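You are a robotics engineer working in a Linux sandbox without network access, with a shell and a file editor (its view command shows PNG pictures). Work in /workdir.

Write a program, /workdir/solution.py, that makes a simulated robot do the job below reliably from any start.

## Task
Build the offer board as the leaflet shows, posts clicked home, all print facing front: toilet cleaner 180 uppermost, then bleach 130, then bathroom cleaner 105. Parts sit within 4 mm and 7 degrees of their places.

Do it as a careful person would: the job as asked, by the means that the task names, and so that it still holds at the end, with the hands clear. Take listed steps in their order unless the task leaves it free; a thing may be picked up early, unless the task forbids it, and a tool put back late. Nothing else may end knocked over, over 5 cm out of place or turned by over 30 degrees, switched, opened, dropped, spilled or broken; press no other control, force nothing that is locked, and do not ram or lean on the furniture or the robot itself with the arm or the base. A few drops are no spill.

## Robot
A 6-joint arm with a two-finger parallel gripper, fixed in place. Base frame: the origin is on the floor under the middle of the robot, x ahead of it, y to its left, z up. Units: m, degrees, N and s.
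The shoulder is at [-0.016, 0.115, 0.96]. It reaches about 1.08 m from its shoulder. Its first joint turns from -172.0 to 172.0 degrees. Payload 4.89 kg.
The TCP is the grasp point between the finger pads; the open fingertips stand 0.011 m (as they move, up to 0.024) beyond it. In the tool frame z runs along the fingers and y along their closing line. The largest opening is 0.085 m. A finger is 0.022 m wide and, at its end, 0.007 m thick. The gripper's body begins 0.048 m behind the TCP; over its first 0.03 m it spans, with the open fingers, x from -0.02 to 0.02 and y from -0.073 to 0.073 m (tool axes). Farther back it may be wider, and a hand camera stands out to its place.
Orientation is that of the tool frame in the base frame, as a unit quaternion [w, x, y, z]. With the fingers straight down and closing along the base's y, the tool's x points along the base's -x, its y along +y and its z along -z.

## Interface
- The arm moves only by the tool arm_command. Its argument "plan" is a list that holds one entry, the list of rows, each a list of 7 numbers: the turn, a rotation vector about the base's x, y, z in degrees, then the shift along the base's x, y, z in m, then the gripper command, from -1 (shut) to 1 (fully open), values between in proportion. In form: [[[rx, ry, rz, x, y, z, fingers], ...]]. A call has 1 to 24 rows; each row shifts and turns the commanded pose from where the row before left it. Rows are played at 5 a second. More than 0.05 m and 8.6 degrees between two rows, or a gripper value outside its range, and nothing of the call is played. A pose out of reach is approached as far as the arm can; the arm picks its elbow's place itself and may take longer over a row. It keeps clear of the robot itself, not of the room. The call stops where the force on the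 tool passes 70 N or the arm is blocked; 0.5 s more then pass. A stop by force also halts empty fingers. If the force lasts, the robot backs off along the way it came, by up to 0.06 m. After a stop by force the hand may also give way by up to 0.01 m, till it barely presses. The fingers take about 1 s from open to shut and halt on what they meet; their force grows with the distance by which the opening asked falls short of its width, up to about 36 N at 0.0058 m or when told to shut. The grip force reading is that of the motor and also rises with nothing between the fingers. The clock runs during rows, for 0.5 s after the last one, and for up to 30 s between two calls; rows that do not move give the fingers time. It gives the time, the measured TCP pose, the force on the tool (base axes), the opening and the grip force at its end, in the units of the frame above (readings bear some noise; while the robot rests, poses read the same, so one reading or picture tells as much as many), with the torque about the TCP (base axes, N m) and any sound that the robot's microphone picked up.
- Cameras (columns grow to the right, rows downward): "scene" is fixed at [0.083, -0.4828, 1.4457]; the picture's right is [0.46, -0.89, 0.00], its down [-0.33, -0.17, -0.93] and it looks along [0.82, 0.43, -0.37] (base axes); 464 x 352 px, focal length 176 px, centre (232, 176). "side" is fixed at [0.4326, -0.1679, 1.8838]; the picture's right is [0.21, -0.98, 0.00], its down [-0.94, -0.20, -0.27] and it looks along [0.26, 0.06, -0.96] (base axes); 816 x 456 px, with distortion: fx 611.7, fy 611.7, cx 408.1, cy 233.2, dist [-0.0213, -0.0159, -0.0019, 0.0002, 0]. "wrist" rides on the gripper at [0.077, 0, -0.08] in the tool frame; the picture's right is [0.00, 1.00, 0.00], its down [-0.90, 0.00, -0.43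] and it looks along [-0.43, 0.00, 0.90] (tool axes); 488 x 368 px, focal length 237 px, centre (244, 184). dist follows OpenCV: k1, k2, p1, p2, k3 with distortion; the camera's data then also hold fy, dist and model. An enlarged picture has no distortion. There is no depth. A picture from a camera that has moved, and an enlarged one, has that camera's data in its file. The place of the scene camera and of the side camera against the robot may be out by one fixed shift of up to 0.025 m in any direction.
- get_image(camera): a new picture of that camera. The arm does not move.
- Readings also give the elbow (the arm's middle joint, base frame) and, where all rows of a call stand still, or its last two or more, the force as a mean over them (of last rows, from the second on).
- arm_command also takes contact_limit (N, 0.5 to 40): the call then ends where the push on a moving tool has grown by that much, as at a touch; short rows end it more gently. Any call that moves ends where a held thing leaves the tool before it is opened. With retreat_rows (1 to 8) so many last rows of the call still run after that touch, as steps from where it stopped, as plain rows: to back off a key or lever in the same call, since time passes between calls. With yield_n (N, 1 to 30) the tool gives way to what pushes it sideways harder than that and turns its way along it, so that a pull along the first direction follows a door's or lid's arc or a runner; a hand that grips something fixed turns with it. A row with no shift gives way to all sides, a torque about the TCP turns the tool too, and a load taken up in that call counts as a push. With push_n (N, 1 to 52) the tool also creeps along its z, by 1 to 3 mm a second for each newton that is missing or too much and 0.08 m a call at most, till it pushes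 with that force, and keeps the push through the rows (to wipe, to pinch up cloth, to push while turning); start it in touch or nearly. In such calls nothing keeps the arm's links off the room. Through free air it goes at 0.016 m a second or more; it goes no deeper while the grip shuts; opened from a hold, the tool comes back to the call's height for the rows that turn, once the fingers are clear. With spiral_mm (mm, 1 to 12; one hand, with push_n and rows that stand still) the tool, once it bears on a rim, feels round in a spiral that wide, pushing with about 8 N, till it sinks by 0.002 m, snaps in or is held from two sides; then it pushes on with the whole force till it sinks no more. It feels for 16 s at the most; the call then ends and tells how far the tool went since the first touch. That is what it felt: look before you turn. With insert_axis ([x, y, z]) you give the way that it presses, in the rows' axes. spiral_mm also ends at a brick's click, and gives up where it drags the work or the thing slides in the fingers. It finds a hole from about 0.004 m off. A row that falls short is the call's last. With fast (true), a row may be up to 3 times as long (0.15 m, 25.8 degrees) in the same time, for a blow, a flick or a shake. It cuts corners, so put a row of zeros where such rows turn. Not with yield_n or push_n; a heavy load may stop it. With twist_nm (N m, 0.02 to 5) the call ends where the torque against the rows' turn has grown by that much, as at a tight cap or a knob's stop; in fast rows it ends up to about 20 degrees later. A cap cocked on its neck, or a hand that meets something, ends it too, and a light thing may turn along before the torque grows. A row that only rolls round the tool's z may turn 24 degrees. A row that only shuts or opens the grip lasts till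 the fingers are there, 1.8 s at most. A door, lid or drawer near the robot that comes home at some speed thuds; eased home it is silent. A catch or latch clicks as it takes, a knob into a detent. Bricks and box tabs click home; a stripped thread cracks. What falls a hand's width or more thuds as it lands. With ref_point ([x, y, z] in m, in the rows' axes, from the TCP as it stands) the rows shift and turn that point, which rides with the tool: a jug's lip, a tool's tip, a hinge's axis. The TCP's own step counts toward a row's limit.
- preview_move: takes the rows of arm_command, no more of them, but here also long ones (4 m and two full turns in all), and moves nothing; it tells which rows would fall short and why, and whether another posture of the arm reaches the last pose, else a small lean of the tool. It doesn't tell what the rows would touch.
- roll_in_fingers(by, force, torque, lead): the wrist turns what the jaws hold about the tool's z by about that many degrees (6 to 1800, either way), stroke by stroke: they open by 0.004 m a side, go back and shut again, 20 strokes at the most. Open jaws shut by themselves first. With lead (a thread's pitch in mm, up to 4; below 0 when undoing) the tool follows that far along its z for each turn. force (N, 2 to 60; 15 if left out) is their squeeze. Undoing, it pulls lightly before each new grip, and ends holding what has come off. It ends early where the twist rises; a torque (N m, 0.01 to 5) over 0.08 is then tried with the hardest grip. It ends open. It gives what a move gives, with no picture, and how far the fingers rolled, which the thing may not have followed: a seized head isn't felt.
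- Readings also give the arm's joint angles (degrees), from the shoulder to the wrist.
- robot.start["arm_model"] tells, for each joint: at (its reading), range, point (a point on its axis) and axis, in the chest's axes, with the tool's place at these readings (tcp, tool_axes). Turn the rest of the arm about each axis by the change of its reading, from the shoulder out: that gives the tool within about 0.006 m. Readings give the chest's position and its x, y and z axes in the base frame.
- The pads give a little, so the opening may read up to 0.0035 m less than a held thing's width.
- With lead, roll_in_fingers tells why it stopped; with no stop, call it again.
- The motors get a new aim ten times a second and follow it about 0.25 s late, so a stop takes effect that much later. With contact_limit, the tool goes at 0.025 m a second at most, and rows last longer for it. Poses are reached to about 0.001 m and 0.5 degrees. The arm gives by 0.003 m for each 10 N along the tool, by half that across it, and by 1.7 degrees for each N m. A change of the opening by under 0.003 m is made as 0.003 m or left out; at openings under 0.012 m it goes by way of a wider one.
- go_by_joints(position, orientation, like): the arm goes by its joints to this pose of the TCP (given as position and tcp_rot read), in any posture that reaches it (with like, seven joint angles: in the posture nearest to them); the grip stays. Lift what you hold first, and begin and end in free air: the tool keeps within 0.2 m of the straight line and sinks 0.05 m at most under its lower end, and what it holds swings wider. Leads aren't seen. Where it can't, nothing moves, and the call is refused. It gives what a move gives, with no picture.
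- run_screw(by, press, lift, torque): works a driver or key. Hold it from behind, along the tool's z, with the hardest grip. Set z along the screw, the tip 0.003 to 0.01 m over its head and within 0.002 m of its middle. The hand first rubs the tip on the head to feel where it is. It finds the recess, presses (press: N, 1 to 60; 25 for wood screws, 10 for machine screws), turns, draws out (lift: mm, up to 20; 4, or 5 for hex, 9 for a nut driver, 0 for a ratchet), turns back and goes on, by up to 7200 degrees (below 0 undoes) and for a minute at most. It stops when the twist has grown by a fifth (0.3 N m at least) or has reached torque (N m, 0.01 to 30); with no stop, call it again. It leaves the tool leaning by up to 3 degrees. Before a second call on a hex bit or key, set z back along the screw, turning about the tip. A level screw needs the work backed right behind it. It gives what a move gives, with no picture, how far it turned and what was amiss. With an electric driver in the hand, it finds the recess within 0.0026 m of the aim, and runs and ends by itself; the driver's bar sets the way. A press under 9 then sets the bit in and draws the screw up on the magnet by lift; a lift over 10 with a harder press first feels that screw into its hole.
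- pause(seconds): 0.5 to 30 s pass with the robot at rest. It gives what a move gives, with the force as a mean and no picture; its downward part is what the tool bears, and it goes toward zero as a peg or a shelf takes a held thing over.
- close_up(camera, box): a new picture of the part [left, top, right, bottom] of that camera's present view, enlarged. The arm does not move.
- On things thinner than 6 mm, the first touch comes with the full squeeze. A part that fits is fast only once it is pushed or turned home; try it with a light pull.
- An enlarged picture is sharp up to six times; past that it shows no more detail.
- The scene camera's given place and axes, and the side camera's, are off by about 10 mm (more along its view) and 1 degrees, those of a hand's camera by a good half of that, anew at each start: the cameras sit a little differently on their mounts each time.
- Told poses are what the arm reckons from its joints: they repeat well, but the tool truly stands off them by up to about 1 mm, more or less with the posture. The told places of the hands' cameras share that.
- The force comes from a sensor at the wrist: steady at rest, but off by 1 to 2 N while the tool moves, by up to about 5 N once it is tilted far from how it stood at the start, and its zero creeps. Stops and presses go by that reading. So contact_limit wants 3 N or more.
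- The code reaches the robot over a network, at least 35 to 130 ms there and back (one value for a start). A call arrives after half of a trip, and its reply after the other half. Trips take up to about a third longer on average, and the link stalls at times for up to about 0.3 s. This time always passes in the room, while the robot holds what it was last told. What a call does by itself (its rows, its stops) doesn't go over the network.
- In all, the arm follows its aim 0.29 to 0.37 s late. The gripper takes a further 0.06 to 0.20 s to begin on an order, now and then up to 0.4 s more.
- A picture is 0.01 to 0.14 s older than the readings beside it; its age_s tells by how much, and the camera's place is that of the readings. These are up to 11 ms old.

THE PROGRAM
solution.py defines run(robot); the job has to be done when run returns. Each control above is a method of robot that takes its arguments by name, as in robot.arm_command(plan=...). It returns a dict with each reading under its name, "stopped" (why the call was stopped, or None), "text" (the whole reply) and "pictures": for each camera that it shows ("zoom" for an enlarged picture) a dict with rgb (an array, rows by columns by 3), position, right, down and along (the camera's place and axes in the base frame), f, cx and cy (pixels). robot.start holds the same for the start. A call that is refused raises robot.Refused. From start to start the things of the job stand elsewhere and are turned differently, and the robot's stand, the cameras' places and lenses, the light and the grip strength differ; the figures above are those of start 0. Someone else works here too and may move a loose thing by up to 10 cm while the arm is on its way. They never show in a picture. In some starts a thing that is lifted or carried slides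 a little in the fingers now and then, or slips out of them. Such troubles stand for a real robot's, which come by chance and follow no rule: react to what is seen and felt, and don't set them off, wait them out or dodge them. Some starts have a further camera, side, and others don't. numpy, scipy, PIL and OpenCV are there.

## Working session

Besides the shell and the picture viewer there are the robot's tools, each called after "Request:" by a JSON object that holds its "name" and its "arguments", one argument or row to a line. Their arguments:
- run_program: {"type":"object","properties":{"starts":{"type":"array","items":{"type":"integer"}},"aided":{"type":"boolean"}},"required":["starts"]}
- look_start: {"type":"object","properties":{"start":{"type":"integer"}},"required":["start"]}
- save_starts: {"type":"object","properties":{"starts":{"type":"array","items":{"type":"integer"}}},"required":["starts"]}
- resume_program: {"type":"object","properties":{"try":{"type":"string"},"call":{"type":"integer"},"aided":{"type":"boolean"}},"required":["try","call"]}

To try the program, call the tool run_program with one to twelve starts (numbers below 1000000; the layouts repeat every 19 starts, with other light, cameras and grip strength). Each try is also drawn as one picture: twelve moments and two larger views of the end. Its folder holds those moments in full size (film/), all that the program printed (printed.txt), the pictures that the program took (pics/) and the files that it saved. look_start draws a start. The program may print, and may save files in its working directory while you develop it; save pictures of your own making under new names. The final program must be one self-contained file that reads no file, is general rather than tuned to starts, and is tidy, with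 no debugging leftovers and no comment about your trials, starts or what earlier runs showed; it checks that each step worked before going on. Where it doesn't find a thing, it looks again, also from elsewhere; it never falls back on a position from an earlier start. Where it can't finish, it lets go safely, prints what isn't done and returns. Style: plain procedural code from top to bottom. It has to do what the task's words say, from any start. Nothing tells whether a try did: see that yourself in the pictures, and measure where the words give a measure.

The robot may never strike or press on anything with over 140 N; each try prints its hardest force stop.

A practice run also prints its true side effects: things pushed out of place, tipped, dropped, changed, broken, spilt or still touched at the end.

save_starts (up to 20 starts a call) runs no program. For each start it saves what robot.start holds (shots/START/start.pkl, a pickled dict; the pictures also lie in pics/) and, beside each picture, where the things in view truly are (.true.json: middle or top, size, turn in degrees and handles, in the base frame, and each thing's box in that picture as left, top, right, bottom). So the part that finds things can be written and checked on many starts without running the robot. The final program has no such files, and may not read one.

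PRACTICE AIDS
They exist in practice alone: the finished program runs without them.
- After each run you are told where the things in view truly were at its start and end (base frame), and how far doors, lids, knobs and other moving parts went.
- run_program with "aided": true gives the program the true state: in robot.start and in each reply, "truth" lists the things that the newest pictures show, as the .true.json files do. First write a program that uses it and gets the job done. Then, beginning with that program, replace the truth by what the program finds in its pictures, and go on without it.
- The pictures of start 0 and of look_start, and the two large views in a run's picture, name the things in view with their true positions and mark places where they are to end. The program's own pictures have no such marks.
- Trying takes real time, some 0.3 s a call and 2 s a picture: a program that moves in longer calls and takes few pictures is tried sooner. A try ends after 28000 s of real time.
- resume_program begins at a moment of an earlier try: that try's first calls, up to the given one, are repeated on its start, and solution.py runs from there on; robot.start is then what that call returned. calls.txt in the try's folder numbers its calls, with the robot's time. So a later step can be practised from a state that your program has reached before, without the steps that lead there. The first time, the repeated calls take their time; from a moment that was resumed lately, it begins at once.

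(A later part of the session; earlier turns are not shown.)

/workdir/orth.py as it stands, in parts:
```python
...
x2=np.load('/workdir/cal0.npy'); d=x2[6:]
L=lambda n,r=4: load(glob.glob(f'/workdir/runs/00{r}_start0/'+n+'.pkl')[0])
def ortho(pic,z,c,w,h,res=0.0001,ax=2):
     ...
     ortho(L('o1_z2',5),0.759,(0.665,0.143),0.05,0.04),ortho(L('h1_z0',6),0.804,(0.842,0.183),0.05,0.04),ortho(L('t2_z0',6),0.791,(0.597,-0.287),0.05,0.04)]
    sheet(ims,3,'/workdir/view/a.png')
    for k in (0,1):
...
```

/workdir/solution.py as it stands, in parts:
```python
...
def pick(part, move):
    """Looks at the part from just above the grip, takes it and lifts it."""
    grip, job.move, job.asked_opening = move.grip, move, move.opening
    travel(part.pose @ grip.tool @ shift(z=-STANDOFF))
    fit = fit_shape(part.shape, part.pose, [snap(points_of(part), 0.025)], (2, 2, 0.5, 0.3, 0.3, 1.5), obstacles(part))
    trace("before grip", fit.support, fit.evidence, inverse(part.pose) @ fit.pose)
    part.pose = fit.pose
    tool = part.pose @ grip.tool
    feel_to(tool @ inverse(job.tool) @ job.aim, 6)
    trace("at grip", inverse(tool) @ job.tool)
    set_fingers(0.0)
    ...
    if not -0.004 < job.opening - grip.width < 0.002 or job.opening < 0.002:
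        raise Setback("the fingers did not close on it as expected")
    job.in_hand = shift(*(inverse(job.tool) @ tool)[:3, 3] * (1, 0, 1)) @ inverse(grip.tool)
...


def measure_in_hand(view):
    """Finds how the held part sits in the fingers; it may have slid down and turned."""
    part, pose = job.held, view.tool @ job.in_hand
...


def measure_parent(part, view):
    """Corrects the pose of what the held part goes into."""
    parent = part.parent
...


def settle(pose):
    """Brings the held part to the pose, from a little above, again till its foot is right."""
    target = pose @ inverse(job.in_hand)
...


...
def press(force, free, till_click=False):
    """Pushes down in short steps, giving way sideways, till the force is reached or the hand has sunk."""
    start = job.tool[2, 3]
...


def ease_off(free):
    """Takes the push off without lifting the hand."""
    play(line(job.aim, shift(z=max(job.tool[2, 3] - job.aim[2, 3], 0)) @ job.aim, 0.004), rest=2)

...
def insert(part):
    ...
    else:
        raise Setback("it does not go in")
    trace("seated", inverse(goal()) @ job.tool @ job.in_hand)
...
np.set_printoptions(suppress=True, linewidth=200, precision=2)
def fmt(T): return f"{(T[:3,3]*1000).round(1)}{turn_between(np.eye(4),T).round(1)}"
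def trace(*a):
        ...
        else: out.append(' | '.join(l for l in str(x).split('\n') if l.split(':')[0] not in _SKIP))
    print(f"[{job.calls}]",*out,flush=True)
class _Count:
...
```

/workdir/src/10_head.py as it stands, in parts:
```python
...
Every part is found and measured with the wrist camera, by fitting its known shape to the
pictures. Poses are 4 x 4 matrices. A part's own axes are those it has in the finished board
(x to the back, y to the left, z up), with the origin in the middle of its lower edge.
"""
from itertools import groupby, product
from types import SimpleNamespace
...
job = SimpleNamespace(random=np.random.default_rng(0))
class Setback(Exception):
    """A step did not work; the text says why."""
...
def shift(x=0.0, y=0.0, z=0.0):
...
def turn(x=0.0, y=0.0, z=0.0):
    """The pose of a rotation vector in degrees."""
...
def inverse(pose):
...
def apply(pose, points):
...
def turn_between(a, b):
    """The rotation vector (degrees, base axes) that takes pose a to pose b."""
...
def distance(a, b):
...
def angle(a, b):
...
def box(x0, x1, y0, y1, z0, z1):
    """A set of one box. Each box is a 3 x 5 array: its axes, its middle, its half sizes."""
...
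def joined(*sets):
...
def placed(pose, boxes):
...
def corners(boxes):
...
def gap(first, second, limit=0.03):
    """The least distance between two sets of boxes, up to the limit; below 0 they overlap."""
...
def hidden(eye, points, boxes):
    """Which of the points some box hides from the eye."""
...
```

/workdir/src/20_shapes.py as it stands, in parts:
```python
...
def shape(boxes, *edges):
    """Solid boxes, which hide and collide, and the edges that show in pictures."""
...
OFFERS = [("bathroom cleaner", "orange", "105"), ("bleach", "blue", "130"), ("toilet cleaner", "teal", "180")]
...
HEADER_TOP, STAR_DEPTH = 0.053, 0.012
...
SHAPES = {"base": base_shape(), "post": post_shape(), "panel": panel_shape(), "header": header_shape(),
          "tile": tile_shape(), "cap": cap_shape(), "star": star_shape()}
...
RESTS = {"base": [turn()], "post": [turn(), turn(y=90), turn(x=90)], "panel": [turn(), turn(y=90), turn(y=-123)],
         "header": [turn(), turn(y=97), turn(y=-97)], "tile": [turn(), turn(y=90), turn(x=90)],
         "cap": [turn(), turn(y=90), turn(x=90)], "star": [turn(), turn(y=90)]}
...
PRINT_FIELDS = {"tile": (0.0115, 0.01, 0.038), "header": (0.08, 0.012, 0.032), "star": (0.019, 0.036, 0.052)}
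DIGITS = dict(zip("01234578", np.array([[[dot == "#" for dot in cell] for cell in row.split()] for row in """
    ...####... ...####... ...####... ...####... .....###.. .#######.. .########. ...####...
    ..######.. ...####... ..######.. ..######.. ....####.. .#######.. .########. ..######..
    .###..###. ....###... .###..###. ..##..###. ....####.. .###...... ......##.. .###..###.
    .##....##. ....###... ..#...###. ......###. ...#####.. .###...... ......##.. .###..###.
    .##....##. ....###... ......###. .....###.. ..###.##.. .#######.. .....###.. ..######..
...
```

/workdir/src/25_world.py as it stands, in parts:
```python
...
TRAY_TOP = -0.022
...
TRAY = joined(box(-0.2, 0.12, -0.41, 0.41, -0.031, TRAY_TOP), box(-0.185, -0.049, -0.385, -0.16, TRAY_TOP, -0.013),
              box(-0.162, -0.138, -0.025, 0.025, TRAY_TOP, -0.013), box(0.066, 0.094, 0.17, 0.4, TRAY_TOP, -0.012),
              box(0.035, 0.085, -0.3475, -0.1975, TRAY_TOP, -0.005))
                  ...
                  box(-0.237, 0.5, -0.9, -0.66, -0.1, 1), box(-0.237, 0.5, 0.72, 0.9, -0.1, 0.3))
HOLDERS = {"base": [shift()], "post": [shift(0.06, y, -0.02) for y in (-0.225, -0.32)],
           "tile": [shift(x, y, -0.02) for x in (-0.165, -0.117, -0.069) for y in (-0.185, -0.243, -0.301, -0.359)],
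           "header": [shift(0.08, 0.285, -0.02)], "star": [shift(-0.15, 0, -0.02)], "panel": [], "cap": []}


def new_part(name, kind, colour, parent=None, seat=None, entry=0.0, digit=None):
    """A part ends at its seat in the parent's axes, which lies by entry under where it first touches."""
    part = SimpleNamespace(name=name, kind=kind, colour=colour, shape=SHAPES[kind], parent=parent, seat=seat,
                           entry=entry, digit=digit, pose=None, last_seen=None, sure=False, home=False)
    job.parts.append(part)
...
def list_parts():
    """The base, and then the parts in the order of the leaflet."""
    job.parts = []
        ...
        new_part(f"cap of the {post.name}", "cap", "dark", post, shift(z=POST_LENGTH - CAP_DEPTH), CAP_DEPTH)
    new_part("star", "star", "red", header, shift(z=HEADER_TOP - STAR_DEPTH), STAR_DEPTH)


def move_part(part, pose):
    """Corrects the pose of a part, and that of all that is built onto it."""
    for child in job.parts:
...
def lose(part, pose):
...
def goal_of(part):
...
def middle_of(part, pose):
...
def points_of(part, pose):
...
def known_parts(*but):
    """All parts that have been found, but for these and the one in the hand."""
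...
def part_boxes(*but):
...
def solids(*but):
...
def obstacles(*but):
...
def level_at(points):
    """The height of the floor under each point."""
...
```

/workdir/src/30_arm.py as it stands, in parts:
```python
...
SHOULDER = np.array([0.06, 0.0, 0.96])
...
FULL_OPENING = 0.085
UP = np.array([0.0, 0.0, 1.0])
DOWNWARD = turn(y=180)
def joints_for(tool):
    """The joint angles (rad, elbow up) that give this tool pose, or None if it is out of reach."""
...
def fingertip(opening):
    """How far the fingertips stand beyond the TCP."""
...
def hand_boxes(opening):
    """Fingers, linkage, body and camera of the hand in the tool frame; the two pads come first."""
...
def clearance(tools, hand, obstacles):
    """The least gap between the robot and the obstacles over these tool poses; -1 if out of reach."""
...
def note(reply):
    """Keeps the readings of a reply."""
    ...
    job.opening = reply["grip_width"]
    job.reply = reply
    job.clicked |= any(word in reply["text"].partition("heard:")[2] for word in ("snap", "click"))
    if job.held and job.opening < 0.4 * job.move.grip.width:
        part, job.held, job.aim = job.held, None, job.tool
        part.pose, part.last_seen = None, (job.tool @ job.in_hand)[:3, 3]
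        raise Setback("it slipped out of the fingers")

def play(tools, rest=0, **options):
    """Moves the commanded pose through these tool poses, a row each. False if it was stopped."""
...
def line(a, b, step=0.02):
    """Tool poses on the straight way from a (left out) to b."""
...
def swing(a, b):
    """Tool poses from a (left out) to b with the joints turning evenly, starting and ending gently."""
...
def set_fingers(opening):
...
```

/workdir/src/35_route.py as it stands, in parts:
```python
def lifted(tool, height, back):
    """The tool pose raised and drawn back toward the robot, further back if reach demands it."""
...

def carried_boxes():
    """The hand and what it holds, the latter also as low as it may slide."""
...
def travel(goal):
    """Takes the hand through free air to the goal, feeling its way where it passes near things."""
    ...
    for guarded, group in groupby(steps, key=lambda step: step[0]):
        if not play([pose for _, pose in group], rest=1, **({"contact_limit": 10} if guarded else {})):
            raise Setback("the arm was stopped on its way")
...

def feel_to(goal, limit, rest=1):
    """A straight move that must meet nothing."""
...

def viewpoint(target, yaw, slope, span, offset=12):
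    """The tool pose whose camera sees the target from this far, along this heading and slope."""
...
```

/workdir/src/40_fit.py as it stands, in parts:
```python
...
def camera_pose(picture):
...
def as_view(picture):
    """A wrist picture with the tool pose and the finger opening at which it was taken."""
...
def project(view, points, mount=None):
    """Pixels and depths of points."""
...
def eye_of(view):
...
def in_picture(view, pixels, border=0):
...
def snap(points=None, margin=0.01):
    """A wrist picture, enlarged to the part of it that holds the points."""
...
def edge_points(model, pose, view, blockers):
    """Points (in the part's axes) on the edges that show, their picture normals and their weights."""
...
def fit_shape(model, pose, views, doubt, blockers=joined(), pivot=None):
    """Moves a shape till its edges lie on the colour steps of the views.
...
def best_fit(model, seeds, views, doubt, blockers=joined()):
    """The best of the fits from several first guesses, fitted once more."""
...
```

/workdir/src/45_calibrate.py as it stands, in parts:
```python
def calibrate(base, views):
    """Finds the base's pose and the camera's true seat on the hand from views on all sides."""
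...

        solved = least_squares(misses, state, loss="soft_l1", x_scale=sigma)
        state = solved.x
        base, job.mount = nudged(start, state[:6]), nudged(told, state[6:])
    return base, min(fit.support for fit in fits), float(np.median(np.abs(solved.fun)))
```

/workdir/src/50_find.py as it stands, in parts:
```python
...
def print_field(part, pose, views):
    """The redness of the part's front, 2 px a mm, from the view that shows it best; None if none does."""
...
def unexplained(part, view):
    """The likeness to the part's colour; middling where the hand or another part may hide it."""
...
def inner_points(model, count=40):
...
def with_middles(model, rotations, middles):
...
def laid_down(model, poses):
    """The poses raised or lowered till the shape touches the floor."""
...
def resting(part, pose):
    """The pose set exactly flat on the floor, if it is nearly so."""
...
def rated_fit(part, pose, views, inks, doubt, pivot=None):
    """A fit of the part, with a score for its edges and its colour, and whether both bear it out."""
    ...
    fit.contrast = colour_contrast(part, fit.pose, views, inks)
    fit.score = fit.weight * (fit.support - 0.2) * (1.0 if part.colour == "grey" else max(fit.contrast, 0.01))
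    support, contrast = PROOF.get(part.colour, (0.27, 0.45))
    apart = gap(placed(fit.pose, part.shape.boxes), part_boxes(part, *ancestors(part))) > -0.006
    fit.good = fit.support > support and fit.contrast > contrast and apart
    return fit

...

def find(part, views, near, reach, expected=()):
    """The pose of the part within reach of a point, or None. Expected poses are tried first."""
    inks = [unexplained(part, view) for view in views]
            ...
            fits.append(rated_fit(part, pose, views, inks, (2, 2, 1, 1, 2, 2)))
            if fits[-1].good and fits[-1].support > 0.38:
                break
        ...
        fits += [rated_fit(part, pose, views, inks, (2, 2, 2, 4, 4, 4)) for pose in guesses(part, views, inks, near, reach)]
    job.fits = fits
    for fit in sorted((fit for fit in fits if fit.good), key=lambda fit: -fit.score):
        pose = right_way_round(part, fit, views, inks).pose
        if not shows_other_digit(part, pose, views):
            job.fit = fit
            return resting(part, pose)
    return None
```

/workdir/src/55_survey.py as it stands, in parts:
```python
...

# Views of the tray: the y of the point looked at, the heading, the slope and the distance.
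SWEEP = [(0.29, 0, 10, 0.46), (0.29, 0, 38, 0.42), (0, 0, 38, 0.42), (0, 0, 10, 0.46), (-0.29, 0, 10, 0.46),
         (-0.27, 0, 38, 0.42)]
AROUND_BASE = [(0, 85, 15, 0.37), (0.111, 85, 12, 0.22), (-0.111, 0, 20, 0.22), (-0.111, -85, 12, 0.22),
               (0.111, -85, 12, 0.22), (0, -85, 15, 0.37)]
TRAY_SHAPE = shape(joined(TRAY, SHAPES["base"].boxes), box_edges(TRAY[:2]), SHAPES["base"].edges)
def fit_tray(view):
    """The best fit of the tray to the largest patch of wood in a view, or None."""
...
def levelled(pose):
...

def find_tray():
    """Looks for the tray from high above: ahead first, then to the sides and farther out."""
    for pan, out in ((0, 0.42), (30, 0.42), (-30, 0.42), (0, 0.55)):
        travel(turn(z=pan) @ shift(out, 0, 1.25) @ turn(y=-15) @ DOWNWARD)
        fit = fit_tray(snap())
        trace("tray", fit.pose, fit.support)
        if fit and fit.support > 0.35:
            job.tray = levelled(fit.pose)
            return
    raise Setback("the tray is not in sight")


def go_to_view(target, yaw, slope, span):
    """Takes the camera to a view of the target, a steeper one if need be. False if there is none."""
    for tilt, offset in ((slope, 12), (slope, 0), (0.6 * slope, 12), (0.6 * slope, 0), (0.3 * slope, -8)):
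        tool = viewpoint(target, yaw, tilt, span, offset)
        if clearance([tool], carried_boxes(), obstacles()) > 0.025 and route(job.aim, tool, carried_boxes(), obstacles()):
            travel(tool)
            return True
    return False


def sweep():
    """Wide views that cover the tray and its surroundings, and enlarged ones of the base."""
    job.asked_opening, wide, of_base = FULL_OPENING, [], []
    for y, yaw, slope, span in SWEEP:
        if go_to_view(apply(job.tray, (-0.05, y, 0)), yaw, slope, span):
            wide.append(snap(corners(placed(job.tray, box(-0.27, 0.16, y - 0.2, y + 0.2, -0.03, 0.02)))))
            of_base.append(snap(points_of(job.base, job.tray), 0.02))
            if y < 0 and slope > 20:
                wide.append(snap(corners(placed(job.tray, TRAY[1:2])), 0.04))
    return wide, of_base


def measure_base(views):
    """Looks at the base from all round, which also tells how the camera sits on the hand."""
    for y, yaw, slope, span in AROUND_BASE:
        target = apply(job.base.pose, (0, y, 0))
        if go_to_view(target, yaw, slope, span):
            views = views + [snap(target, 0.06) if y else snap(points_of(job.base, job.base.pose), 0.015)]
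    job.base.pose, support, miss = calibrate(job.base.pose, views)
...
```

```bash
cd /workdir && cp -r src /tmp/src_old && python3 - <<'E'
def edit(f,*pairs):
    s=open(f).read()
    for a,b in pairs:
        assert a in s,(f,a)
        s=s.replace(a,b)
    open(f,'w').write(s)
def between(f,a,b,new):
    s=open(f).read(); i=s.index(a); j=s.index(b,i) if b else len(s)
    open(f,'w').write(s[:i]+new+s[j:])
edit('src/20_shapes.py',('"header": [turn(), turn(y=97), turn(y=-97)]','"header": [turn(), turn(y=83), turn(y=97)]'))
edit('src/25_world.py',
('''"star": [shift(-0.15, 0, -0.02)], "panel": [], "cap": []}
''','''"star": [shift(-0.15, 0, -0.02)], "panel": [], "cap": []}
HOLDER_DEPTHS = {"post": 0.015, "tile": 0.007, "header": 0.008, "star": 0.007}
'''),
('HOLDERS = {"base": [shift()], "post"','HOLDERS = {"post"'),
('pose=None, last_seen=None, sure=False, home=False)','pose=None, last_seen=None, sure=False, home=False,\n                           clicked=False)'),
('''    """The base, and then the parts in the order of the leaflet."""''','''    """The base, the parts in the order of the leaflet, and the spare figures."""'''),
('''HEADER_TOP - STAR_DEPTH), STAR_DEPTH)
''','''HEADER_TOP - STAR_DEPTH), STAR_DEPTH)
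    for digit in DIGITS:
        if not any(digit in price for _, _, price in OFFERS):
            new_part(f"spare figure {digit}", "tile", "white", digit=digit)
'''))
between('src/35_route.py','def lifted','def carried_boxes','''def lifted(tool, height):
    """The tool pose raised, and drawn back toward the robot if reach demands it."""
    inward = np.r_[SHOULDER[:2] - tool[:2, 3], 0]
    for back in np.arange(0, 0.2, 0.02):
        pose = shift(*(inward / np.linalg.norm(inward) * back + height * UP)) @ tool
        if joints_for(pose) is not None:
            return pose
    return tool


def in_lane(tool, lane):
    """The tool pose drawn forward to a lane that runs along the front of the board."""
    behind = apply(inverse(job.tray), tool[:3, 3])[0] - lane
    return shift(*-max(behind, 0) * job.tray[:3, 0]) @ tool


def room_along(stops, hand, things, step):
    """The least gap to the things on straight ways between these tool poses."""
    return clearance([pose for a, b in zip(stops, stops[1:]) for pose in line(a, b, step)], hand, things)


def route(start, goal, hand, things):
    """Tool poses on the lowest way clear of the things: up, across and down. None if there is none."""
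    tight = [np.clip(clearance([end], hand, things) - 0.001, 0.002, 0.012) for end in (start, goal)]
    for wanted, level in product((0.029, 0.012), np.arange(0.0, 0.42, 0.02)):
        top = min(start[2, 3], goal[2, 3]) + level
        first, last = [lifted(end, max(top - end[2, 3], 0)) for end in (start, goal)]
        if (clearance([first, last], hand, things) < wanted or room_along([start, first], hand, things, 0.005) < tight[0]
                or room_along([last, goal], hand, things, 0.005) < tight[1]):
            continue
        for lane in (1.0, -0.11, -0.15) if job.held else (1.0,):
            stops = [first, in_lane(first, lane), in_lane(last, lane), last]
            legs = [swing(a, b) for a, b in zip(stops, stops[1:]) if a is first or distance(a, b) > 0 or angle(a, b) > 0]
            if None in legs:
                continue
            across = sum(legs, [])
            if clearance(across, hand, things) >= wanted and room_along(across, hand, things, 0.015) >= 0.01:
                return line(start, first, 0.025) + across + line(last, goal, 0.025)
    return None


''')
edit('src/35_route.py',('''            legs = [swing(a, b) for a, b in zip(stops, stops[1:]) if a is first or distance(a, b) > 0 or angle(a, b) > 0]
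''','''            legs = [[b] if np.allclose(a, b) else swing(a, b) for a, b in zip(stops, stops[1:])]
'''))
between('src/35_route.py','def feel_to','def viewpoint','''def feel_to(goal, limit):
    """A straight move that must meet nothing before its end."""
    if not play(line(job.aim, goal, 0.005), rest=1, contact_limit=limit) and distance(job.tool, goal) > 0.003:
        raise Setback("the hand met something")


def drawn_back(tool, by):
    """The tool pose clear of a part that was let go: straight up if the fingers point down."""
    steep = tool[2, 2] < -0.8 and abs(tool[2, 1]) < 0.3
    return shift(z=by) @ tool if steep else tool @ shift(z=-by)


def get_clear(least):
    """Lifts what is held, or draws the empty hand back, at least so far and on into free air."""
    hand, things = carried_boxes(), obstacles()
    ends = [shift(z=by) @ job.aim if job.held else drawn_back(job.aim, by) for by in np.arange(least, 0.27, 0.01)]
    feel_to(next((end for end in ends if clearance([end], hand, things) > 0.005), ends[0]), 25)


''')
edit('src/50_find.py',
('''def find(part, views, near, reach, expected=()):
    """The pose of the part within reach of a point, or None. Expected poses are tried first."""''',
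'''def find(part, views, near, reach, expected, trust):
    """The part's pose within reach of a point, or None. An expected pose with trusty support will do."""'''),
('fits[-1].support > 0.38:','fits[-1].support > trust:'),
('''    job.fits = fits
''','''    trace("find", part.name, [f"{f.support:.2f}/{f.contrast:.2f}/{f.score:.0f}" for f in fits])
'''),
('''            job.fit = fit
''',''),
('''    fit.score = fit.weight * (fit.support - 0.2) * (1.0 if part.colour == "grey" else max(fit.contrast, 0.01))
''','''    fit.score = fit.weight * (fit.support - 0.2) * (1.0 if part.colour == "grey" else max(fit.contrast, 0.01))
    fit.score *= 1.2 if resting(part, fit.pose) is not fit.pose else 1.0
'''),
('''    fit.good = fit.support > support and fit.contrast > contrast and apart
''','''    refuted = any(np.linalg.norm(middle_of(part, fit.pose) - point) < 0.015 for point in job.refuted)
    fit.good = fit.support > support and fit.contrast > contrast and apart and not refuted
'''))
between('src/55_survey.py','# Views of the tray','AROUND_BASE','''# Views of the tray: the x and y of the point looked at, the heading, the slope and the distance.
SWEEP = [(-0.06, 0.29, 0, 10, 0.46), (-0.08, 0.29, 0, 36, 0.42), (-0.08, 0, 0, 36, 0.42), (-0.06, 0, 0, 10, 0.46),
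         (-0.06, -0.29, 0, 10, 0.46), (-0.08, -0.27, 0, 36, 0.42)]
CROSS_SWEEP = [(-0.04, -0.4, -70, 25, 0.42), (0, -0.15, -80, 20, 0.45), (0.04, 0.1, -80, 20, 0.45),
               (0.04, -0.1, 80, 20, 0.45), (0, 0.15, 80, 20, 0.45), (-0.04, 0.4, 70, 25, 0.42),
               (-0.1, 0.42, 0, 20, 0.4), (-0.12, 0, 0, 20, 0.4), (-0.1, -0.42, 0, 20, 0.4)]
''')
between('src/55_survey.py','def find_tray',None,'''def find_tray():
    """Looks for the tray from high above: ahead first, then to the sides and farther out."""
    for pan, out in ((0, 0.42), (30, 0.42), (-30, 0.42), (0, 0.55)):
        travel(turn(z=pan) @ shift(out, 0, 1.25) @ turn(y=-15) @ DOWNWARD)
        fit = fit_tray(snap())
        if fit and fit.support > 0.42:
            trace("tray", fit.pose, fit.support)
            job.tray = levelled(fit.pose)
            return
    raise Setback("the tray is not in sight")


def go_to_view(target, yaw, slope, span):
    """Takes the camera to a view of the target, a steeper or farther one if need be. False if there is none."""
    job.asked_opening = FULL_OPENING
    hand, things = carried_boxes(), obstacles()
    for far, tilt, offset in product((span, span + 0.1), (slope, 0.6 * slope), (min(slope, 20), 8, -6)):
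        tool = viewpoint(target, yaw, tilt, far, offset)
        if clearance([tool], hand, things) > 0.025 and route(job.aim, tool, hand, things):
            travel(tool)
            return True
    return False


def sweep(stations, of_base=None):
    """Wide views of the tray and its surroundings. Enlarged ones of the base are added to of_base."""
    wide = []
    for x, y, yaw, slope, span in stations:
        if go_to_view(apply(job.tray, (x, y, 0)), yaw, slope, span):
            wide.append(snap(corners(placed(job.tray, box(-0.27, 0.16, y - 0.2, y + 0.2, -0.03, 0.02)))))
            if y < 0 and slope > 30:
                wide.append(snap(corners(placed(job.tray, TRAY[1:2])), 0.04))
            if of_base is not None:
                of_base.append(snap(points_of(job.base, job.tray), 0.02))
    return wide


def measure_base(views):
    """Looks at the base from all round, which also tells how the camera sits on the hand."""
    job.base.pose = best_fit(job.base.shape, [job.tray], views, (6, 6, 6, 0.5, 0.5, 1)).pose
    for y, yaw, slope, span in AROUND_BASE:
        target = apply(job.base.pose, (0, y, 0))
        if go_to_view(target, yaw, slope, span):
            views.append(snap(target, 0.06) if y else snap(points_of(job.base, job.base.pose), 0.015))
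    job.base.pose, support = calibrate(job.base.pose, views)
    trace("base", job.base.pose, inverse(job.told_mount) @ job.mount, support, len(views))
    if support < 0.45:
        raise Setback("the base does not show clearly")
    job.base.home = True


def survey():
    """Finds the tray, the base and the parts. Till then, the room that they may take up is avoided."""
    job.tray, job.unexplored = shift(0.8, 0, 0.77), box(-0.5, 0.5, -0.7, 0.7, -0.1, 0.2)
    find_tray()
    job.unexplored = joined(box(-0.26, 0.15, -0.55, 0.55, 0, 0.06), box(0.03, 0.09, -0.35, -0.2, 0, 0.21))
    of_base = []
    wide = sweep(SWEEP, of_base)
    job.tray = levelled(best_fit(TRAY_SHAPE, [job.tray], wide, (10, 10, 10, 0.5, 0.5, 1)).pose)
    measure_base(of_base)
    job.tray = levelled(fit_shape(TRAY_SHAPE, shift(z=job.base.pose[2, 3] - job.tray[2, 3]) @ job.tray, wide,
                                  (5, 5, 0.3, 0.1, 0.1, 0.5)).pose)
    look_over(wide, job.tray[:3, 3], 1.0)
    for part in job.parts:
        if part.parent and part.pose is None:
            locate(part)
    job.unexplored = joined()


# ---------------------------------------------------------------- keeping track of the parts

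def expected_poses(part):
    known = [] if part.pose is None else [part.pose]
    fitted = [goal_of(part)] if part.parent and part.parent.home and part is job.wanted else []
    return known + free_holders(part) + fitted


def in_plain_sight(part, view):
    points = apply(part.pose, inner_points(part.shape))
    screens = joined(solids(part), placed(view.tool, hand_boxes(view.opening)[:-2]))
    return np.mean(in_picture(view, project(view, points)[0], 10) & ~hidden(eye_of(view), points, screens)) > 0.6


def look_over(views, near, reach):
    """Checks on the loose parts that the views show and looks for the missing ones."""
    kinds = ["post", "star", "tile", "panel", "header", "cap"]
    for part in sorted((p for p in job.parts if not p.home), key=lambda p: (p is not job.wanted, kinds.index(p.kind))):
        if part.pose is not None and sum(in_plain_sight(part, view) for view in views) < 2:
            continue
        pose = find(part, views, near, reach, expected_poses(part), 0.38)
        if pose is not None:
            in_holder = any(distance(pose, seat) < 0.003 and angle(pose, seat) < 8 for seat in free_holders(part))
            part.pose, part.sure = pose, in_holder and (not part.digit or print_field(part, pose, views) is not None)
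        elif part.pose is not None:
            lose(part, part.pose)
        trace("seen", part)


def examine(spot, radius, heading=0.0):
    """Views of a spot from three sides that the board does not block, the first along the heading."""
    views, board = [], part_boxes(job.base, *[part for part in job.parts if not part.home])
    span = max(0.22, 1.9 * radius)
    for yaw, slope in ((0, 33), (70, 30), (-70, 30), (35, 33), (-35, 33), (110, 25), (-110, 25), (0, 5)):
        yaw = (heading + yaw + 180) % 360 - 180
        eye = (viewpoint(spot, yaw, slope, span) @ job.mount)[:3, 3]
        if len(views) < 3 and not hidden(eye, spot[None], board)[0] and go_to_view(spot, yaw, slope, span):
            views.append(snap(corners(placed(shift(*spot), box(-radius, radius, -radius, radius, 0, 0))), 0.01))
    return views


def inspect(part):
    """Measures a part from close by; it counts as lost if it does not show there."""
    middle, front = middle_of(part, part.pose), part.pose[:3, 0]
    heading = np.degrees(np.arctan2(front[1], front[0])) if part.kind in PRINT_FIELDS and abs(front[2]) < 0.7 else 0.0
    views = examine(middle, part.shape.size / 2 + 0.01, heading)
    pose = find(part, views, middle, 0.02 + part.shape.size / 4, [part.pose], 1.0) if views else None
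    keep("inspect", part, views)
    if pose is None:
        lose(part, part.pose)
    else:
        part.pose, part.sure = pose, True
    trace("inspected", part)


def locate(part):
    """Finds where a part is: where it was last seen, else round that spot, else all over the table."""
    if part.pose is not None:
        inspect(part)
    for stations in (None, SWEEP, CROSS_SWEEP):
        if part.sure or stations is None and part.last_seen is None:
            continue
        if stations is None:
            near, reach = np.r_[part.last_seen[:2], level_at(part.last_seen) + 0.01], 0.2
            views = examine(near, 0.17)
        else:
            near, reach, views = job.tray[:3, 3], 1.0, sweep(stations)
        keep("search", part, views)
        look_over(views, near, reach)
        for _ in range(3):
            if part.pose is not None and not part.sure:
                inspect(part)
                if not part.sure:
                    job.refuted.append(part.last_seen)
                    part.pose = find(part, views, near, reach, [], 1.0)
    job.refuted = []
    if not part.sure:
        raise Setback("it is nowhere to be seen")


''')
edit('src/45_calibrate.py',("    return base, min(fit.support for fit in fits), float(np.median(np.abs(solved.fun)))","    return base, float(np.median([fit.support for fit in fits]))"),
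("""        solved = least_squares(misses, state, loss="soft_l1", x_scale=sigma)
        state = solved.x
""","""        state = least_squares(misses, state, loss="soft_l1", x_scale=sigma).x
"""))
edit('src/30_arm.py',('''    job.reply = reply
    job.clicked |= any(word in reply["text"].partition("heard:")[2] for word in ("snap", "click"))
''','''    job.clicked |= any(word in reply["text"].partition("heard:")[2] for word in ("snap", "click"))
'''),('''        part.pose, part.last_seen = None, (job.tool @ job.in_hand)[:3, 3]
''','''        lose(part, job.tool @ job.in_hand)
'''))
E
cat > src/60_grip.py <<'E'
# ---------------------------------------------------------------- choosing a grip and a place

X, Y, Z = np.eye(3)
STANDOFF, HOVER, LIFT = 0.06, 0.03, 0.035

# Where the pads can pinch each kind of part: the point, the closing line, the width and a cost.
GRIP_SITES = {
    "post": [((0, 0, z), axis, width, cost + extra) for z, cost in ((0.19, 0), (0.15, 0.1), (0.11, 0.2), (0.07, 1))
             for axis, width, extra in ((Y, 0.024, 0), (X, 0.016, 0.2))],
    "panel": [((0, side * y, 0.032), X, 0.004, cost) for y, cost in ((0.018, 0), (0.03, 0.3)) for side in (1, -1)]
    + [((-0.016, y, 0.005), Z, 0.01, 2) for y in (0.0, 0.03, 0.05, -0.03)],
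    "tile": [((0, 0, z), X, 0.004, cost) for z, cost in ((0.03, 0), (0.034, 0.3), (0.015, 2))]
    + [((0, 0, z), Y, 0.026, cost) for z, cost in ((0.03, 2), (0.022, 2.1), (0.01, 2.5))] + [((0, 0, 0.02), Z, 0.04, 3)],
    "header": [((0, y, 0.027), X, 0.004, 0) for y in (0.034, -0.034)]
    + [((0, 0, z), Y, 0.032, 1) for z in (0.0495, 0.055)] + [((0, y, 0.02), Z, 0.04, 3) for y in (0.034, -0.034)],
    "cap": [((0, 0, z) + along * np.cross(Z, axis), axis, width, cost + extra + 60 * abs(along))
            for axis, width, cost in ((Y, 0.032, 0), (X, 0.024, 0.1)) for z, extra in ((0.011, 0), (0.017, 0.8))
            for along in (0, 0.008, -0.008)] + [((0, 0, 0.008), Z, 0.016, 2)],
    "star": [((0, 0, 0.054), X, 0.004, 0)] + [((0, 0, 0.044), apply(turn(x=a), Y), 0.058, 1) for a in (15, -15)]
    + [((0, 0, 0.044), apply(turn(x=a), Y), 0.058, 2) for a in (45, -45)],
}
LEANS = sorted({*range(-30, 31, 5), *range(-180, 180, 15)})
# The ways in which a part may be laid down between two grips.
LAYS = {"post": [turn(y=90)], "panel": [turn()], "header": [turn(y=83)], "tile": [turn(y=90)],
        "cap": [turn(), turn(y=90), turn(x=90)], "star": [turn(y=90)]}


@cache
def all_grips(kind):
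    """The ways to hold a kind of part, cheapest first. Each has the tool's pose in the part's axes."""
    grips = []
    for (point, axis, width, cost), side, lean in product(GRIP_SITES[kind], (1, -1), LEANS):
        straight = X if axis[2] > 0.99 else np.cross(axis, X) if abs(axis[0]) < 0.5 else -Z
        frame = shift(*point)
        frame[:3, :3] = np.c_[np.cross(side * axis, straight), side * axis, straight]
        tool = frame @ turn(y=lean) @ shift(z=0.007 - fingertip(width))
        if gap(placed(tool, hand_boxes(width + 0.005)), SHAPES[kind].boxes) > 0.0015:
            foot = apply(inverse(tool @ job.mount), np.zeros(3))
            unseen = not -0.7 < foot[1] / max(foot[2], 0.01) < 0.3
            grips.append(SimpleNamespace(tool=tool, point=np.array(point), width=width,
                                         cost=cost + min(abs(lean), 90) / 60 + 0.5 * unseen))
    return sorted(grips, key=lambda grip: grip.cost)


def off_the_floor(part, grip):
    """The grip raised till its shut pads clear the floor; None if they would then miss the part."""
    pads = corners(placed(part.pose @ grip.tool, hand_boxes(grip.width)[:2])).reshape(-1, 3)
    rise = max((level_at(pads) + 0.0006 - pads[:, 2]).max(), 0)
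    point = apply(part.pose, grip.point)
    if pads[:, 2].reshape(2, -1).min(1).max() + rise > point[2] - 0.0008 and rise > 0:
        return None
    overhang = np.linalg.norm((middle_of(part, part.pose) - point)[:2])
    return SimpleNamespace(tool=inverse(part.pose) @ shift(z=rise) @ part.pose @ grip.tool, width=grip.width,
                           cost=grip.cost + 50 * rise + 10 * overhang)


def crowding(tools, opening, things):
    """A cost for how near the robot comes to things at these tool poses; infinite if it can't go."""
    hand = hand_boxes(opening)
    fingers = joined(*[placed(tool, hand[:6]) for tool in tools])
    closest = gap(fingers, things)
    if closest < 0.0003:
        return np.inf
    body = clearance(tools, hand[6:], things)
    if body < 0.003:
        return np.inf
    beside = gap(placed(shift(z=0.005), fingers), things)
    return 100 * max(0.012 - body, 0) + 200 * max(0.004 - beside, 0) + 300 * max(0.002 - closest, 0)


def picking_cost(part, grip, things):
    """The cost of taking the part with the grip, and the best opening for it."""
    tool = part.pose @ grip.tool
    if tool[2, 2] > 0.05 or joints_for(shift(z=LIFT + 0.015) @ tool) is None:
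        return np.inf, 0.0
    way = [tool @ shift(z=-back) for back in (0.0, 0.02, 0.04, STANDOFF)]
    options = []
    for play_room, cost in ((0.012, 0), (0.008, 0.1), (0.005, 0.4), (0.003, 1)):
        opening = min(grip.width + 2 * play_room, FULL_OPENING)
        if gap(placed(grip.tool, hand_boxes(opening)), part.shape.boxes) > 0.002:
            options.append((cost + crowding(way, opening, things), opening))
            if options[-1][0] < 0.2:
                break
    return min(options, default=(np.inf, 0.0))


def new_place(parent, seat, entry, cost, final=False, drop=0.0):
    """A seat in the parent's axes, or in the base frame; the part is let go by drop above it."""
    return SimpleNamespace(parent=parent, seat=seat, entry=entry, cost=cost, final=final, drop=drop)


def pose_of(place):
    return shift(z=place.drop) @ (place.parent.pose if place.parent else np.eye(4)) @ place.seat


def seats_of(part):
    """Posts and caps have no front, so they go in either way round."""
    return [part.seat, part.seat @ turn(z=180)] if part.kind in ("post", "cap") else [part.seat]


def final_places(part):
    """The part's seat. A panel held by its ledge may also be let go in the grooves above it."""
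    drops = [drop for drop in np.arange(0, 0.1, 0.015) if not drop or part.kind == "panel" and drop < part.entry - 0.055]
    return [new_place(part.parent, seat, part.entry - drop, 3 + 40 * drop if drop else 0, True, drop)
            for seat in seats_of(part) for drop in drops]


def open_places(part):
    """Free places on the tray in front of the base, the roomiest for each way of lying there."""
    things, places = joined(placed(job.tray, TRAY[1:]), part_boxes(part)), []
    spots = np.array([(x, y, 0) for x in (-0.16, -0.13, -0.1) for y in np.arange(-0.12, 0.38, 0.025)])
    for lay, yaw in product(LAYS[part.kind], range(0, 360, 45)):
        rotation = (job.tray @ turn(z=yaw) @ lay)[:3, :3]
        options = []
        for pose in laid_down(part.shape, with_middles(part.shape, rotation, apply(job.tray, spots))):
            room = gap(placed(pose, part.shape.boxes), things, 0.06)
            reach = apply(inverse(job.tray), points_of(part, pose))
            if room > 0.01 and reach[:, 0].min() > -0.195 and reach[:, 1].max() < 0.4 and reach[:, 2].min() < TRAY_TOP + 0.002:
                cost = 2 + 3 * (lay[2, 2] < 0.5) + 30 * (0.06 - room) + abs(reach[:, 1].mean())
                options.append(new_place(None, pose, 0.0, cost))
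        places += sorted(options, key=lambda place: place.cost)[:2]
    return places


def halfway_places(part):
    """Places where the part can be left for a new grip: holders, its seat turned round, the tray."""
    held = [new_place(None, seat @ turn(z=yaw), HOLDER_DEPTHS[part.kind], yaw / 360 + distance(seat, job.tool))
            for seat in free_holders(part) for yaw in (0, 180)]
    if part.kind in ("header", "star") and part is job.wanted:
        held.append(new_place(part.parent, part.seat @ turn(z=180), part.entry, 1.5))
    return [place for place in held if part.pose is None or job.held
            or distance(pose_of(place), part.pose) > 0.01] + open_places(part)


def release_opening(grip):
    return grip.width + 0.005


def placing_cost(place, grip, things):
    """The cost of lowering a part to the place with this grip, and of leaving it there."""
    tool, rise = pose_of(place) @ grip.tool, place.entry + HOVER
    if tool[2, 2] > 0.05:
        return np.inf
    way = [shift(z=z) @ tool for z in np.linspace(0, rise, 2 + int(rise / 0.04))] + [drawn_back(tool, STANDOFF)]
    camera_at_the_back = 0.3 * max(tool[0, 0], 0)
    return place.cost + camera_at_the_back + crowding(way, release_opening(grip), things)


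def best_move(part, places, things, whim=0.0):
    """The cheapest way to take the part to one of the places, or None. Whim varies the choice."""
    best, places = None, sorted(places, key=lambda place: place.cost)
    for grip in all_grips(part.kind) if places else []:
        if best and grip.cost + places[0].cost >= best.cost:
            break
        grip = off_the_floor(part, grip) if (part.pose @ grip.tool)[2, 2] < 0.05 else None
        if grip is None:
            continue
        picking, opening = picking_cost(part, grip, things)
        picking += grip.cost + whim * job.random.random()
        for place in places:
            bound = best.cost if best else np.inf
            cost = picking + placing_cost(place, grip, things) if picking + place.cost < bound else np.inf
            if cost < bound:
                best = SimpleNamespace(grip=grip, opening=opening, place=place, cost=cost)
    return best


E
cat > src/70_handle.py <<'E'
# ---------------------------------------------------------------- taking and fitting one part

# Sideways offsets (mm) that are tried in turn when a part does not go in.
SEARCH = [(0, 0), (1.3, 0), (-1.3, 0), (0, 1.5), (0, -1.5), (1.3, 1.5), (-1.3, -1.5), (1.3, -1.5), (-1.3, 1.5)]


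def confirm_before_grip(part):
    """Corrects the part's pose by a look from just over it; it must not have been moved."""
    view = snap(points_of(part, part.pose), 0.025)
    inks = [unexplained(part, view)]
    fit = rated_fit(part, part.pose, [view], inks, (2, 2, 0.5, 0.3, 0.3, 1.5))
    other = rated_fit(part, part.pose, [view], inks, (12, 12, 0.5, 0.3, 0.3, 4))
    trace("before grip", fit.support, fit.contrast, fit.score, inverse(part.pose) @ fit.pose, "other", other.score, inverse(part.pose) @ other.pose)
    keep("before", part, [view])
    moved = distance(other.pose, fit.pose) > 0.003 and other.score > 1.25 * fit.score + 1
    if not fit.good or moved or distance(fit.pose, part.pose) > 0.005:
        raise Setback("it is no longer where it was")
    part.pose = resting(part, fit.pose)


def pick(part, move):
    """Takes the part and lifts it."""
    grip, job.move, job.asked_opening = move.grip, move, move.opening
    travel(part.pose @ grip.tool @ shift(z=-STANDOFF))
    confirm_before_grip(part)
    tool = part.pose @ grip.tool
    feel_to(tool @ inverse(job.tool) @ job.aim, 6)
    set_fingers(0.0)
    trace("gripped", job.opening, job.force, inverse(tool) @ job.tool)
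    if not max(grip.width - 0.004, 0.002) < job.opening < grip.width + 0.003:
        set_fingers(move.opening)
        raise Setback("the fingers did not close on it as expected")
    job.in_hand = shift(*(inverse(job.tool) @ tool)[:3, 3] * (1, 0, 1)) @ inverse(grip.tool)
    job.held, part.clicked = part, False
    get_clear(LIFT)


def measure_in_hand(view):
    """Finds how the held part sits in the fingers; it may have slid down and turned."""
    part, pose, things = job.held, view.tool @ job.in_hand, solids()
    pivot = view.tool @ shift(z=fingertip(job.opening) - 0.007)
    firm = fit_shape(part.shape, pose, [view], (1, 0.8, 1.5, 0.5, 1, 0.5), things, pivot)
    seeds = [shift(z=-sunk) @ pivot @ turn(y=swung) @ inverse(pivot) @ pose
             for sunk, swung in product(np.arange(0, 0.025, 0.003), (0, 4, -4))]
    slid = max((fit_shape(part.shape, seed, [view], (1.3, 0.8, 1.5, 0.5, 1.8, 0.5), things, pivot) for seed in seeds),
               key=lambda fit: fit.evidence)
    best = slid if slid.evidence > firm.evidence + 0.08 * firm.weight else firm
    trace("in hand", firm.support, firm.evidence, inverse(pose) @ firm.pose, "SLID" if best is slid else "", slid.support, slid.evidence, inverse(pose) @ slid.pose)
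    keep("hand", part, [view])
    if best.support < 0.3:
        raise Setback("it does not show in the fingers as expected")
    job.in_hand = inverse(view.tool) @ best.pose


def measure_parent(parent, view):
    """Corrects the pose of what the held part goes into."""
    blockers = joined(solids(parent), placed(view.tool @ job.in_hand, job.held.shape.boxes))
    fit = fit_shape(parent.shape, parent.pose, [view], (1, 1, 0.3, 0.15, 0.15, 0.3), blockers)
    trace("parent", fit.support, fit.evidence, inverse(parent.pose) @ fit.pose)
    if fit.support > 0.4:
        move_part(parent, fit.pose)


def settle(pose):
    """Brings the held part to the pose, from a little above, again till its foot is right."""
    target = pose @ inverse(job.in_hand)
    if angle(job.tool, target) > 0.45:
        aim = target @ inverse(job.tool) @ job.aim
    else:
        aim = shift(*(pose - job.tool @ job.in_hand)[:3, 3]) @ job.aim
    for _ in range(4):
        above = shift(z=0.005) @ aim
        if not play(line(job.aim, above, 0.005) + line(above, aim, 0.003), rest=2, contact_limit=5):
            return
        miss = (pose - job.tool @ job.in_hand)[:3, 3]
        trace("settle", miss * 1000, turn_between(job.tool, target))
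        if np.linalg.norm(miss[:2]) < 0.0005:
            return
        aim = shift(*0.8 * miss) @ aim


def height_over(goal):
    return (job.tool @ job.in_hand)[2, 3] - goal[2, 3]


def press(force, free, till_click=False):
    """Pushes down in short steps, giving way sideways, till the force is reached or the hand has sunk."""
    start = job.tool[2, 3]
    for _ in range(18):
        load = job.force - free
        if load[2] > force or start - job.tool[2, 3] > 0.004 or (till_click and job.clicked):
            return
        aside = np.clip(0.00012 * load[:2] * (np.abs(load[:2]) > 2), -0.001, 0.001)
        play([shift(*aside, -0.002) @ job.aim], rest=2)
        trace("press", (job.tool[2, 3] - start) * 1000, job.force - free)


def ease_off():
    """Takes the push off without lifting the hand."""
    play(line(job.aim, shift(z=max(job.tool[2, 3] - job.aim[2, 3], 0)) @ job.aim, 0.004), rest=2)


def lower(goal, near_enough, bears=True):
    """Lowers the held part till it bears, or else to the goal. True if it got to the goal's height."""
    free, beyond = job.force, 0.004 if bears else 0.0
    for _ in range(6):
        if height_over(goal) > 0.002 - beyond:
            play(line(job.aim, shift(z=-height_over(goal) - beyond) @ job.aim, 0.004), contact_limit=4)
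        stopped_at = height_over(goal)
        trace("down", inverse(goal) @ job.tool @ job.in_hand, job.force - free)
        if bears or stopped_at > near_enough:
            press(3 if stopped_at < near_enough else 8, free)
        if height_over(goal) < near_enough or height_over(goal) > stopped_at - 0.001:
            break
    ease_off()
    return height_over(goal) < near_enough


def let_go():
    part, job.held = job.held, None
    part.pose, part.sure = job.tool @ job.in_hand, False
    set_fingers(release_opening(job.move.grip))
    feel_to(drawn_back(job.aim, STANDOFF), 8)


def held_view(place):
    mouth = apply(pose_of(place), place.entry * UP)
    return snap(np.r_[points_of(job.held, job.tool @ job.in_hand), [mouth]], 0.02)


def put(part, place):
    """Carries the held part over the place, lines it up, lowers it in and lets go."""
    travel(shift(z=place.entry + HOVER) @ pose_of(place) @ inverse(job.in_hand))
    view = held_view(place)
    measure_in_hand(view)
    if place.parent:
        measure_parent(place.parent, view)
    goal, near_enough = pose_of(place), np.clip(place.entry / 2, 0.0035, 0.005)
    for aside in SEARCH if place.entry else SEARCH[:1]:
        settle(shift(*apply(turn(z=np.degrees(np.arctan2(goal[1, 0], goal[0, 0]))), (*np.array(aside) / 1000, place.entry + 0.004))) @ goal)
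        if lower(goal, near_enough, not place.drop):
            break
        measure_in_hand(held_view(place))
        if height_over(goal) < near_enough or not place.entry and height_over(goal) < 0.01:
            break
    else:
        raise Setback("it does not go in")
    trace("seated", inverse(goal) @ job.tool @ job.in_hand)
    let_go()


def push_home(part):
    """Pushes a part down its guides with the shut fingers, a post till it clicks."""
    job.asked_opening, job.clicked = 0.0, False
    tool = job.base.pose @ DOWNWARD
    tool[:3, 3] = apply(part.pose, corners(part.shape.boxes)[..., 2].max() * UP) + fingertip(0) * UP
    job.in_hand = inverse(tool) @ part.pose
    travel(shift(z=0.025) @ tool)
    play([], rest=2)
    free = job.force
    lower(goal_of(part), 0.003)
    if part.kind == "post":
        press(58, free, till_click=True)
        part.clicked = job.clicked or height_over(goal_of(part)) < 0.0005
    part.pose, part.sure = shift(z=(job.tool @ job.in_hand - part.pose)[2, 3]) @ part.pose, False
    trace("pushed", job.clicked, height_over(goal_of(part)) * 1000)
    play(line(job.aim, shift(z=0.04) @ job.tool, 0.008), rest=1)


def confirm_after_release(part):
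    """Measures the part by a look from where the hand has drawn back to."""
    view = snap(points_of(part, part.pose), 0.015)
    lean = 3 if part.kind in ("tile", "star") else 0.5
    fit = rated_fit(part, part.pose, [view], [unexplained(part, view)], (0.7, 1.2, 1, 0.5, lean, 0.7), part.pose)
    trace("left", fit.support, fit.contrast, inverse(goal_of(part)) @ fit.pose)
    keep("left", part, [view])
    if fit.good:
        part.pose, part.sure = fit.pose, True


def misfit(part):
    """How far the part is from its seat: sideways and upward (m), and turned (degrees)."""
    goal = min((part.parent.pose @ seat for seat in seats_of(part)), key=lambda goal: angle(goal, part.pose))
    off = part.pose[:3, 3] - goal[:3, 3]
    return np.linalg.norm(off[:2]), off[2], angle(goal, part.pose)


def is_seated(part):
    aside, high, turned = misfit(part)
    return aside < 0.003 and abs(high) < 0.0028 and turned < 8 and (part.clicked or part.kind != "post")


def is_in_guides(part):
    aside, high, turned = misfit(part)
    return aside < 0.006 and high < part.entry - 0.003 and turned < 10


E
cat > src/80_main.py <<'E'
# ---------------------------------------------------------------- the job

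ATTEMPTS = 12


def set_down(part):
    """Frees the hand of a part: at a halfway place if one serves, else on what is right below."""
    try:
        get_clear(0.01)
        grip = SimpleNamespace(tool=inverse(job.in_hand), width=job.move.grip.width)
        cost, place = min(((placing_cost(place, grip, obstacles()), place) for place in halfway_places(part)),
                          key=lambda option: option[0], default=(np.inf, None))
        if cost < np.inf:
            put(part, place)
    except Setback as setback:
        print(f"{part.name}: {setback}")
    if job.held:
        play(line(job.aim, shift(z=job.tray[2, 3] + TRAY_TOP - job.aim[2, 3]) @ job.aim, 0.005), contact_limit=4)
        let_go()


def recover(part):
    """Brings the hand, empty, into free air after a setback."""
    job.aim, part.sure = job.tool, False
    try:
        if job.held:
            set_down(job.held)
        get_clear(0.0)
    except Setback as setback:
        print(f"{part.name}: {setback}")


def carry(part, move):
    trace("move", part, move.cost, move.grip.tool, "to", "final" if move.place.final else inverse(job.tray) @ pose_of(move.place), move.place.drop)
    pick(part, move)
    put(part, move.place)


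def swap_with_twin(part):
    """Lets an equal loose part stand in for this one, if there is any."""
    twins = [other for other in known_parts(part) if not other.home and other.parent
             and (other.kind, other.colour, other.digit) == (part.kind, part.colour, part.digit)]
    for twin in twins[:1]:
        part.pose, part.sure, twin.pose, twin.sure = twin.pose, twin.sure, part.pose, part.sure
    return bool(twins)


def advance(part, whim):
    """One step that brings a located part nearer to its seat."""
    if is_in_guides(part):
        push_home(part)
        confirm_after_release(part)
        return
    things = obstacles(part)
    move = best_move(part, final_places(part), things, whim) or best_move(part, halfway_places(part), things, whim)
    if move is None:
        if not swap_with_twin(part):
            raise Setback("there is no way to take hold of it")
        return
    carry(part, move)
    if move.place.drop:
        push_home(part)
    if move.place.final:
        confirm_after_release(part)


def fit_part(part):
    """Brings one part to its seat, starting again after each setback. False if that fails."""
    job.wanted, setbacks = part, 0
    for _ in range(ATTEMPTS):
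        trace("=====", part)
        try:
            if not part.sure:
                locate(part)
            if is_seated(part):
                goal = goal_of(part)
                part.pose, part.home = goal @ shift(y=(inverse(goal) @ part.pose)[1, 3] * (part.kind == "panel")), True
                return True
            advance(part, 0.5 * setbacks)
        except Setback as setback:
            print(f"{part.name}: {setback}")
            setbacks += 1
            if part.pose is None and str(setback) == "it is nowhere to be seen":
                return False
            recover(part)
    return False


def clear_the_back():
    """Brings caps to the front that the finished board would put out of the hand's reach."""
    board = joined(*[placed(goal_of(p), p.shape.boxes) for p in job.parts if p.parent and p.kind != "cap"])
    for cap in [part for part in job.parts if part.kind == "cap"]:
        try:
            locate(cap)
            places = open_places(cap)
            later = best_move(cap, places, joined(obstacles(cap), board))
            now = best_move(cap, places, obstacles(cap))
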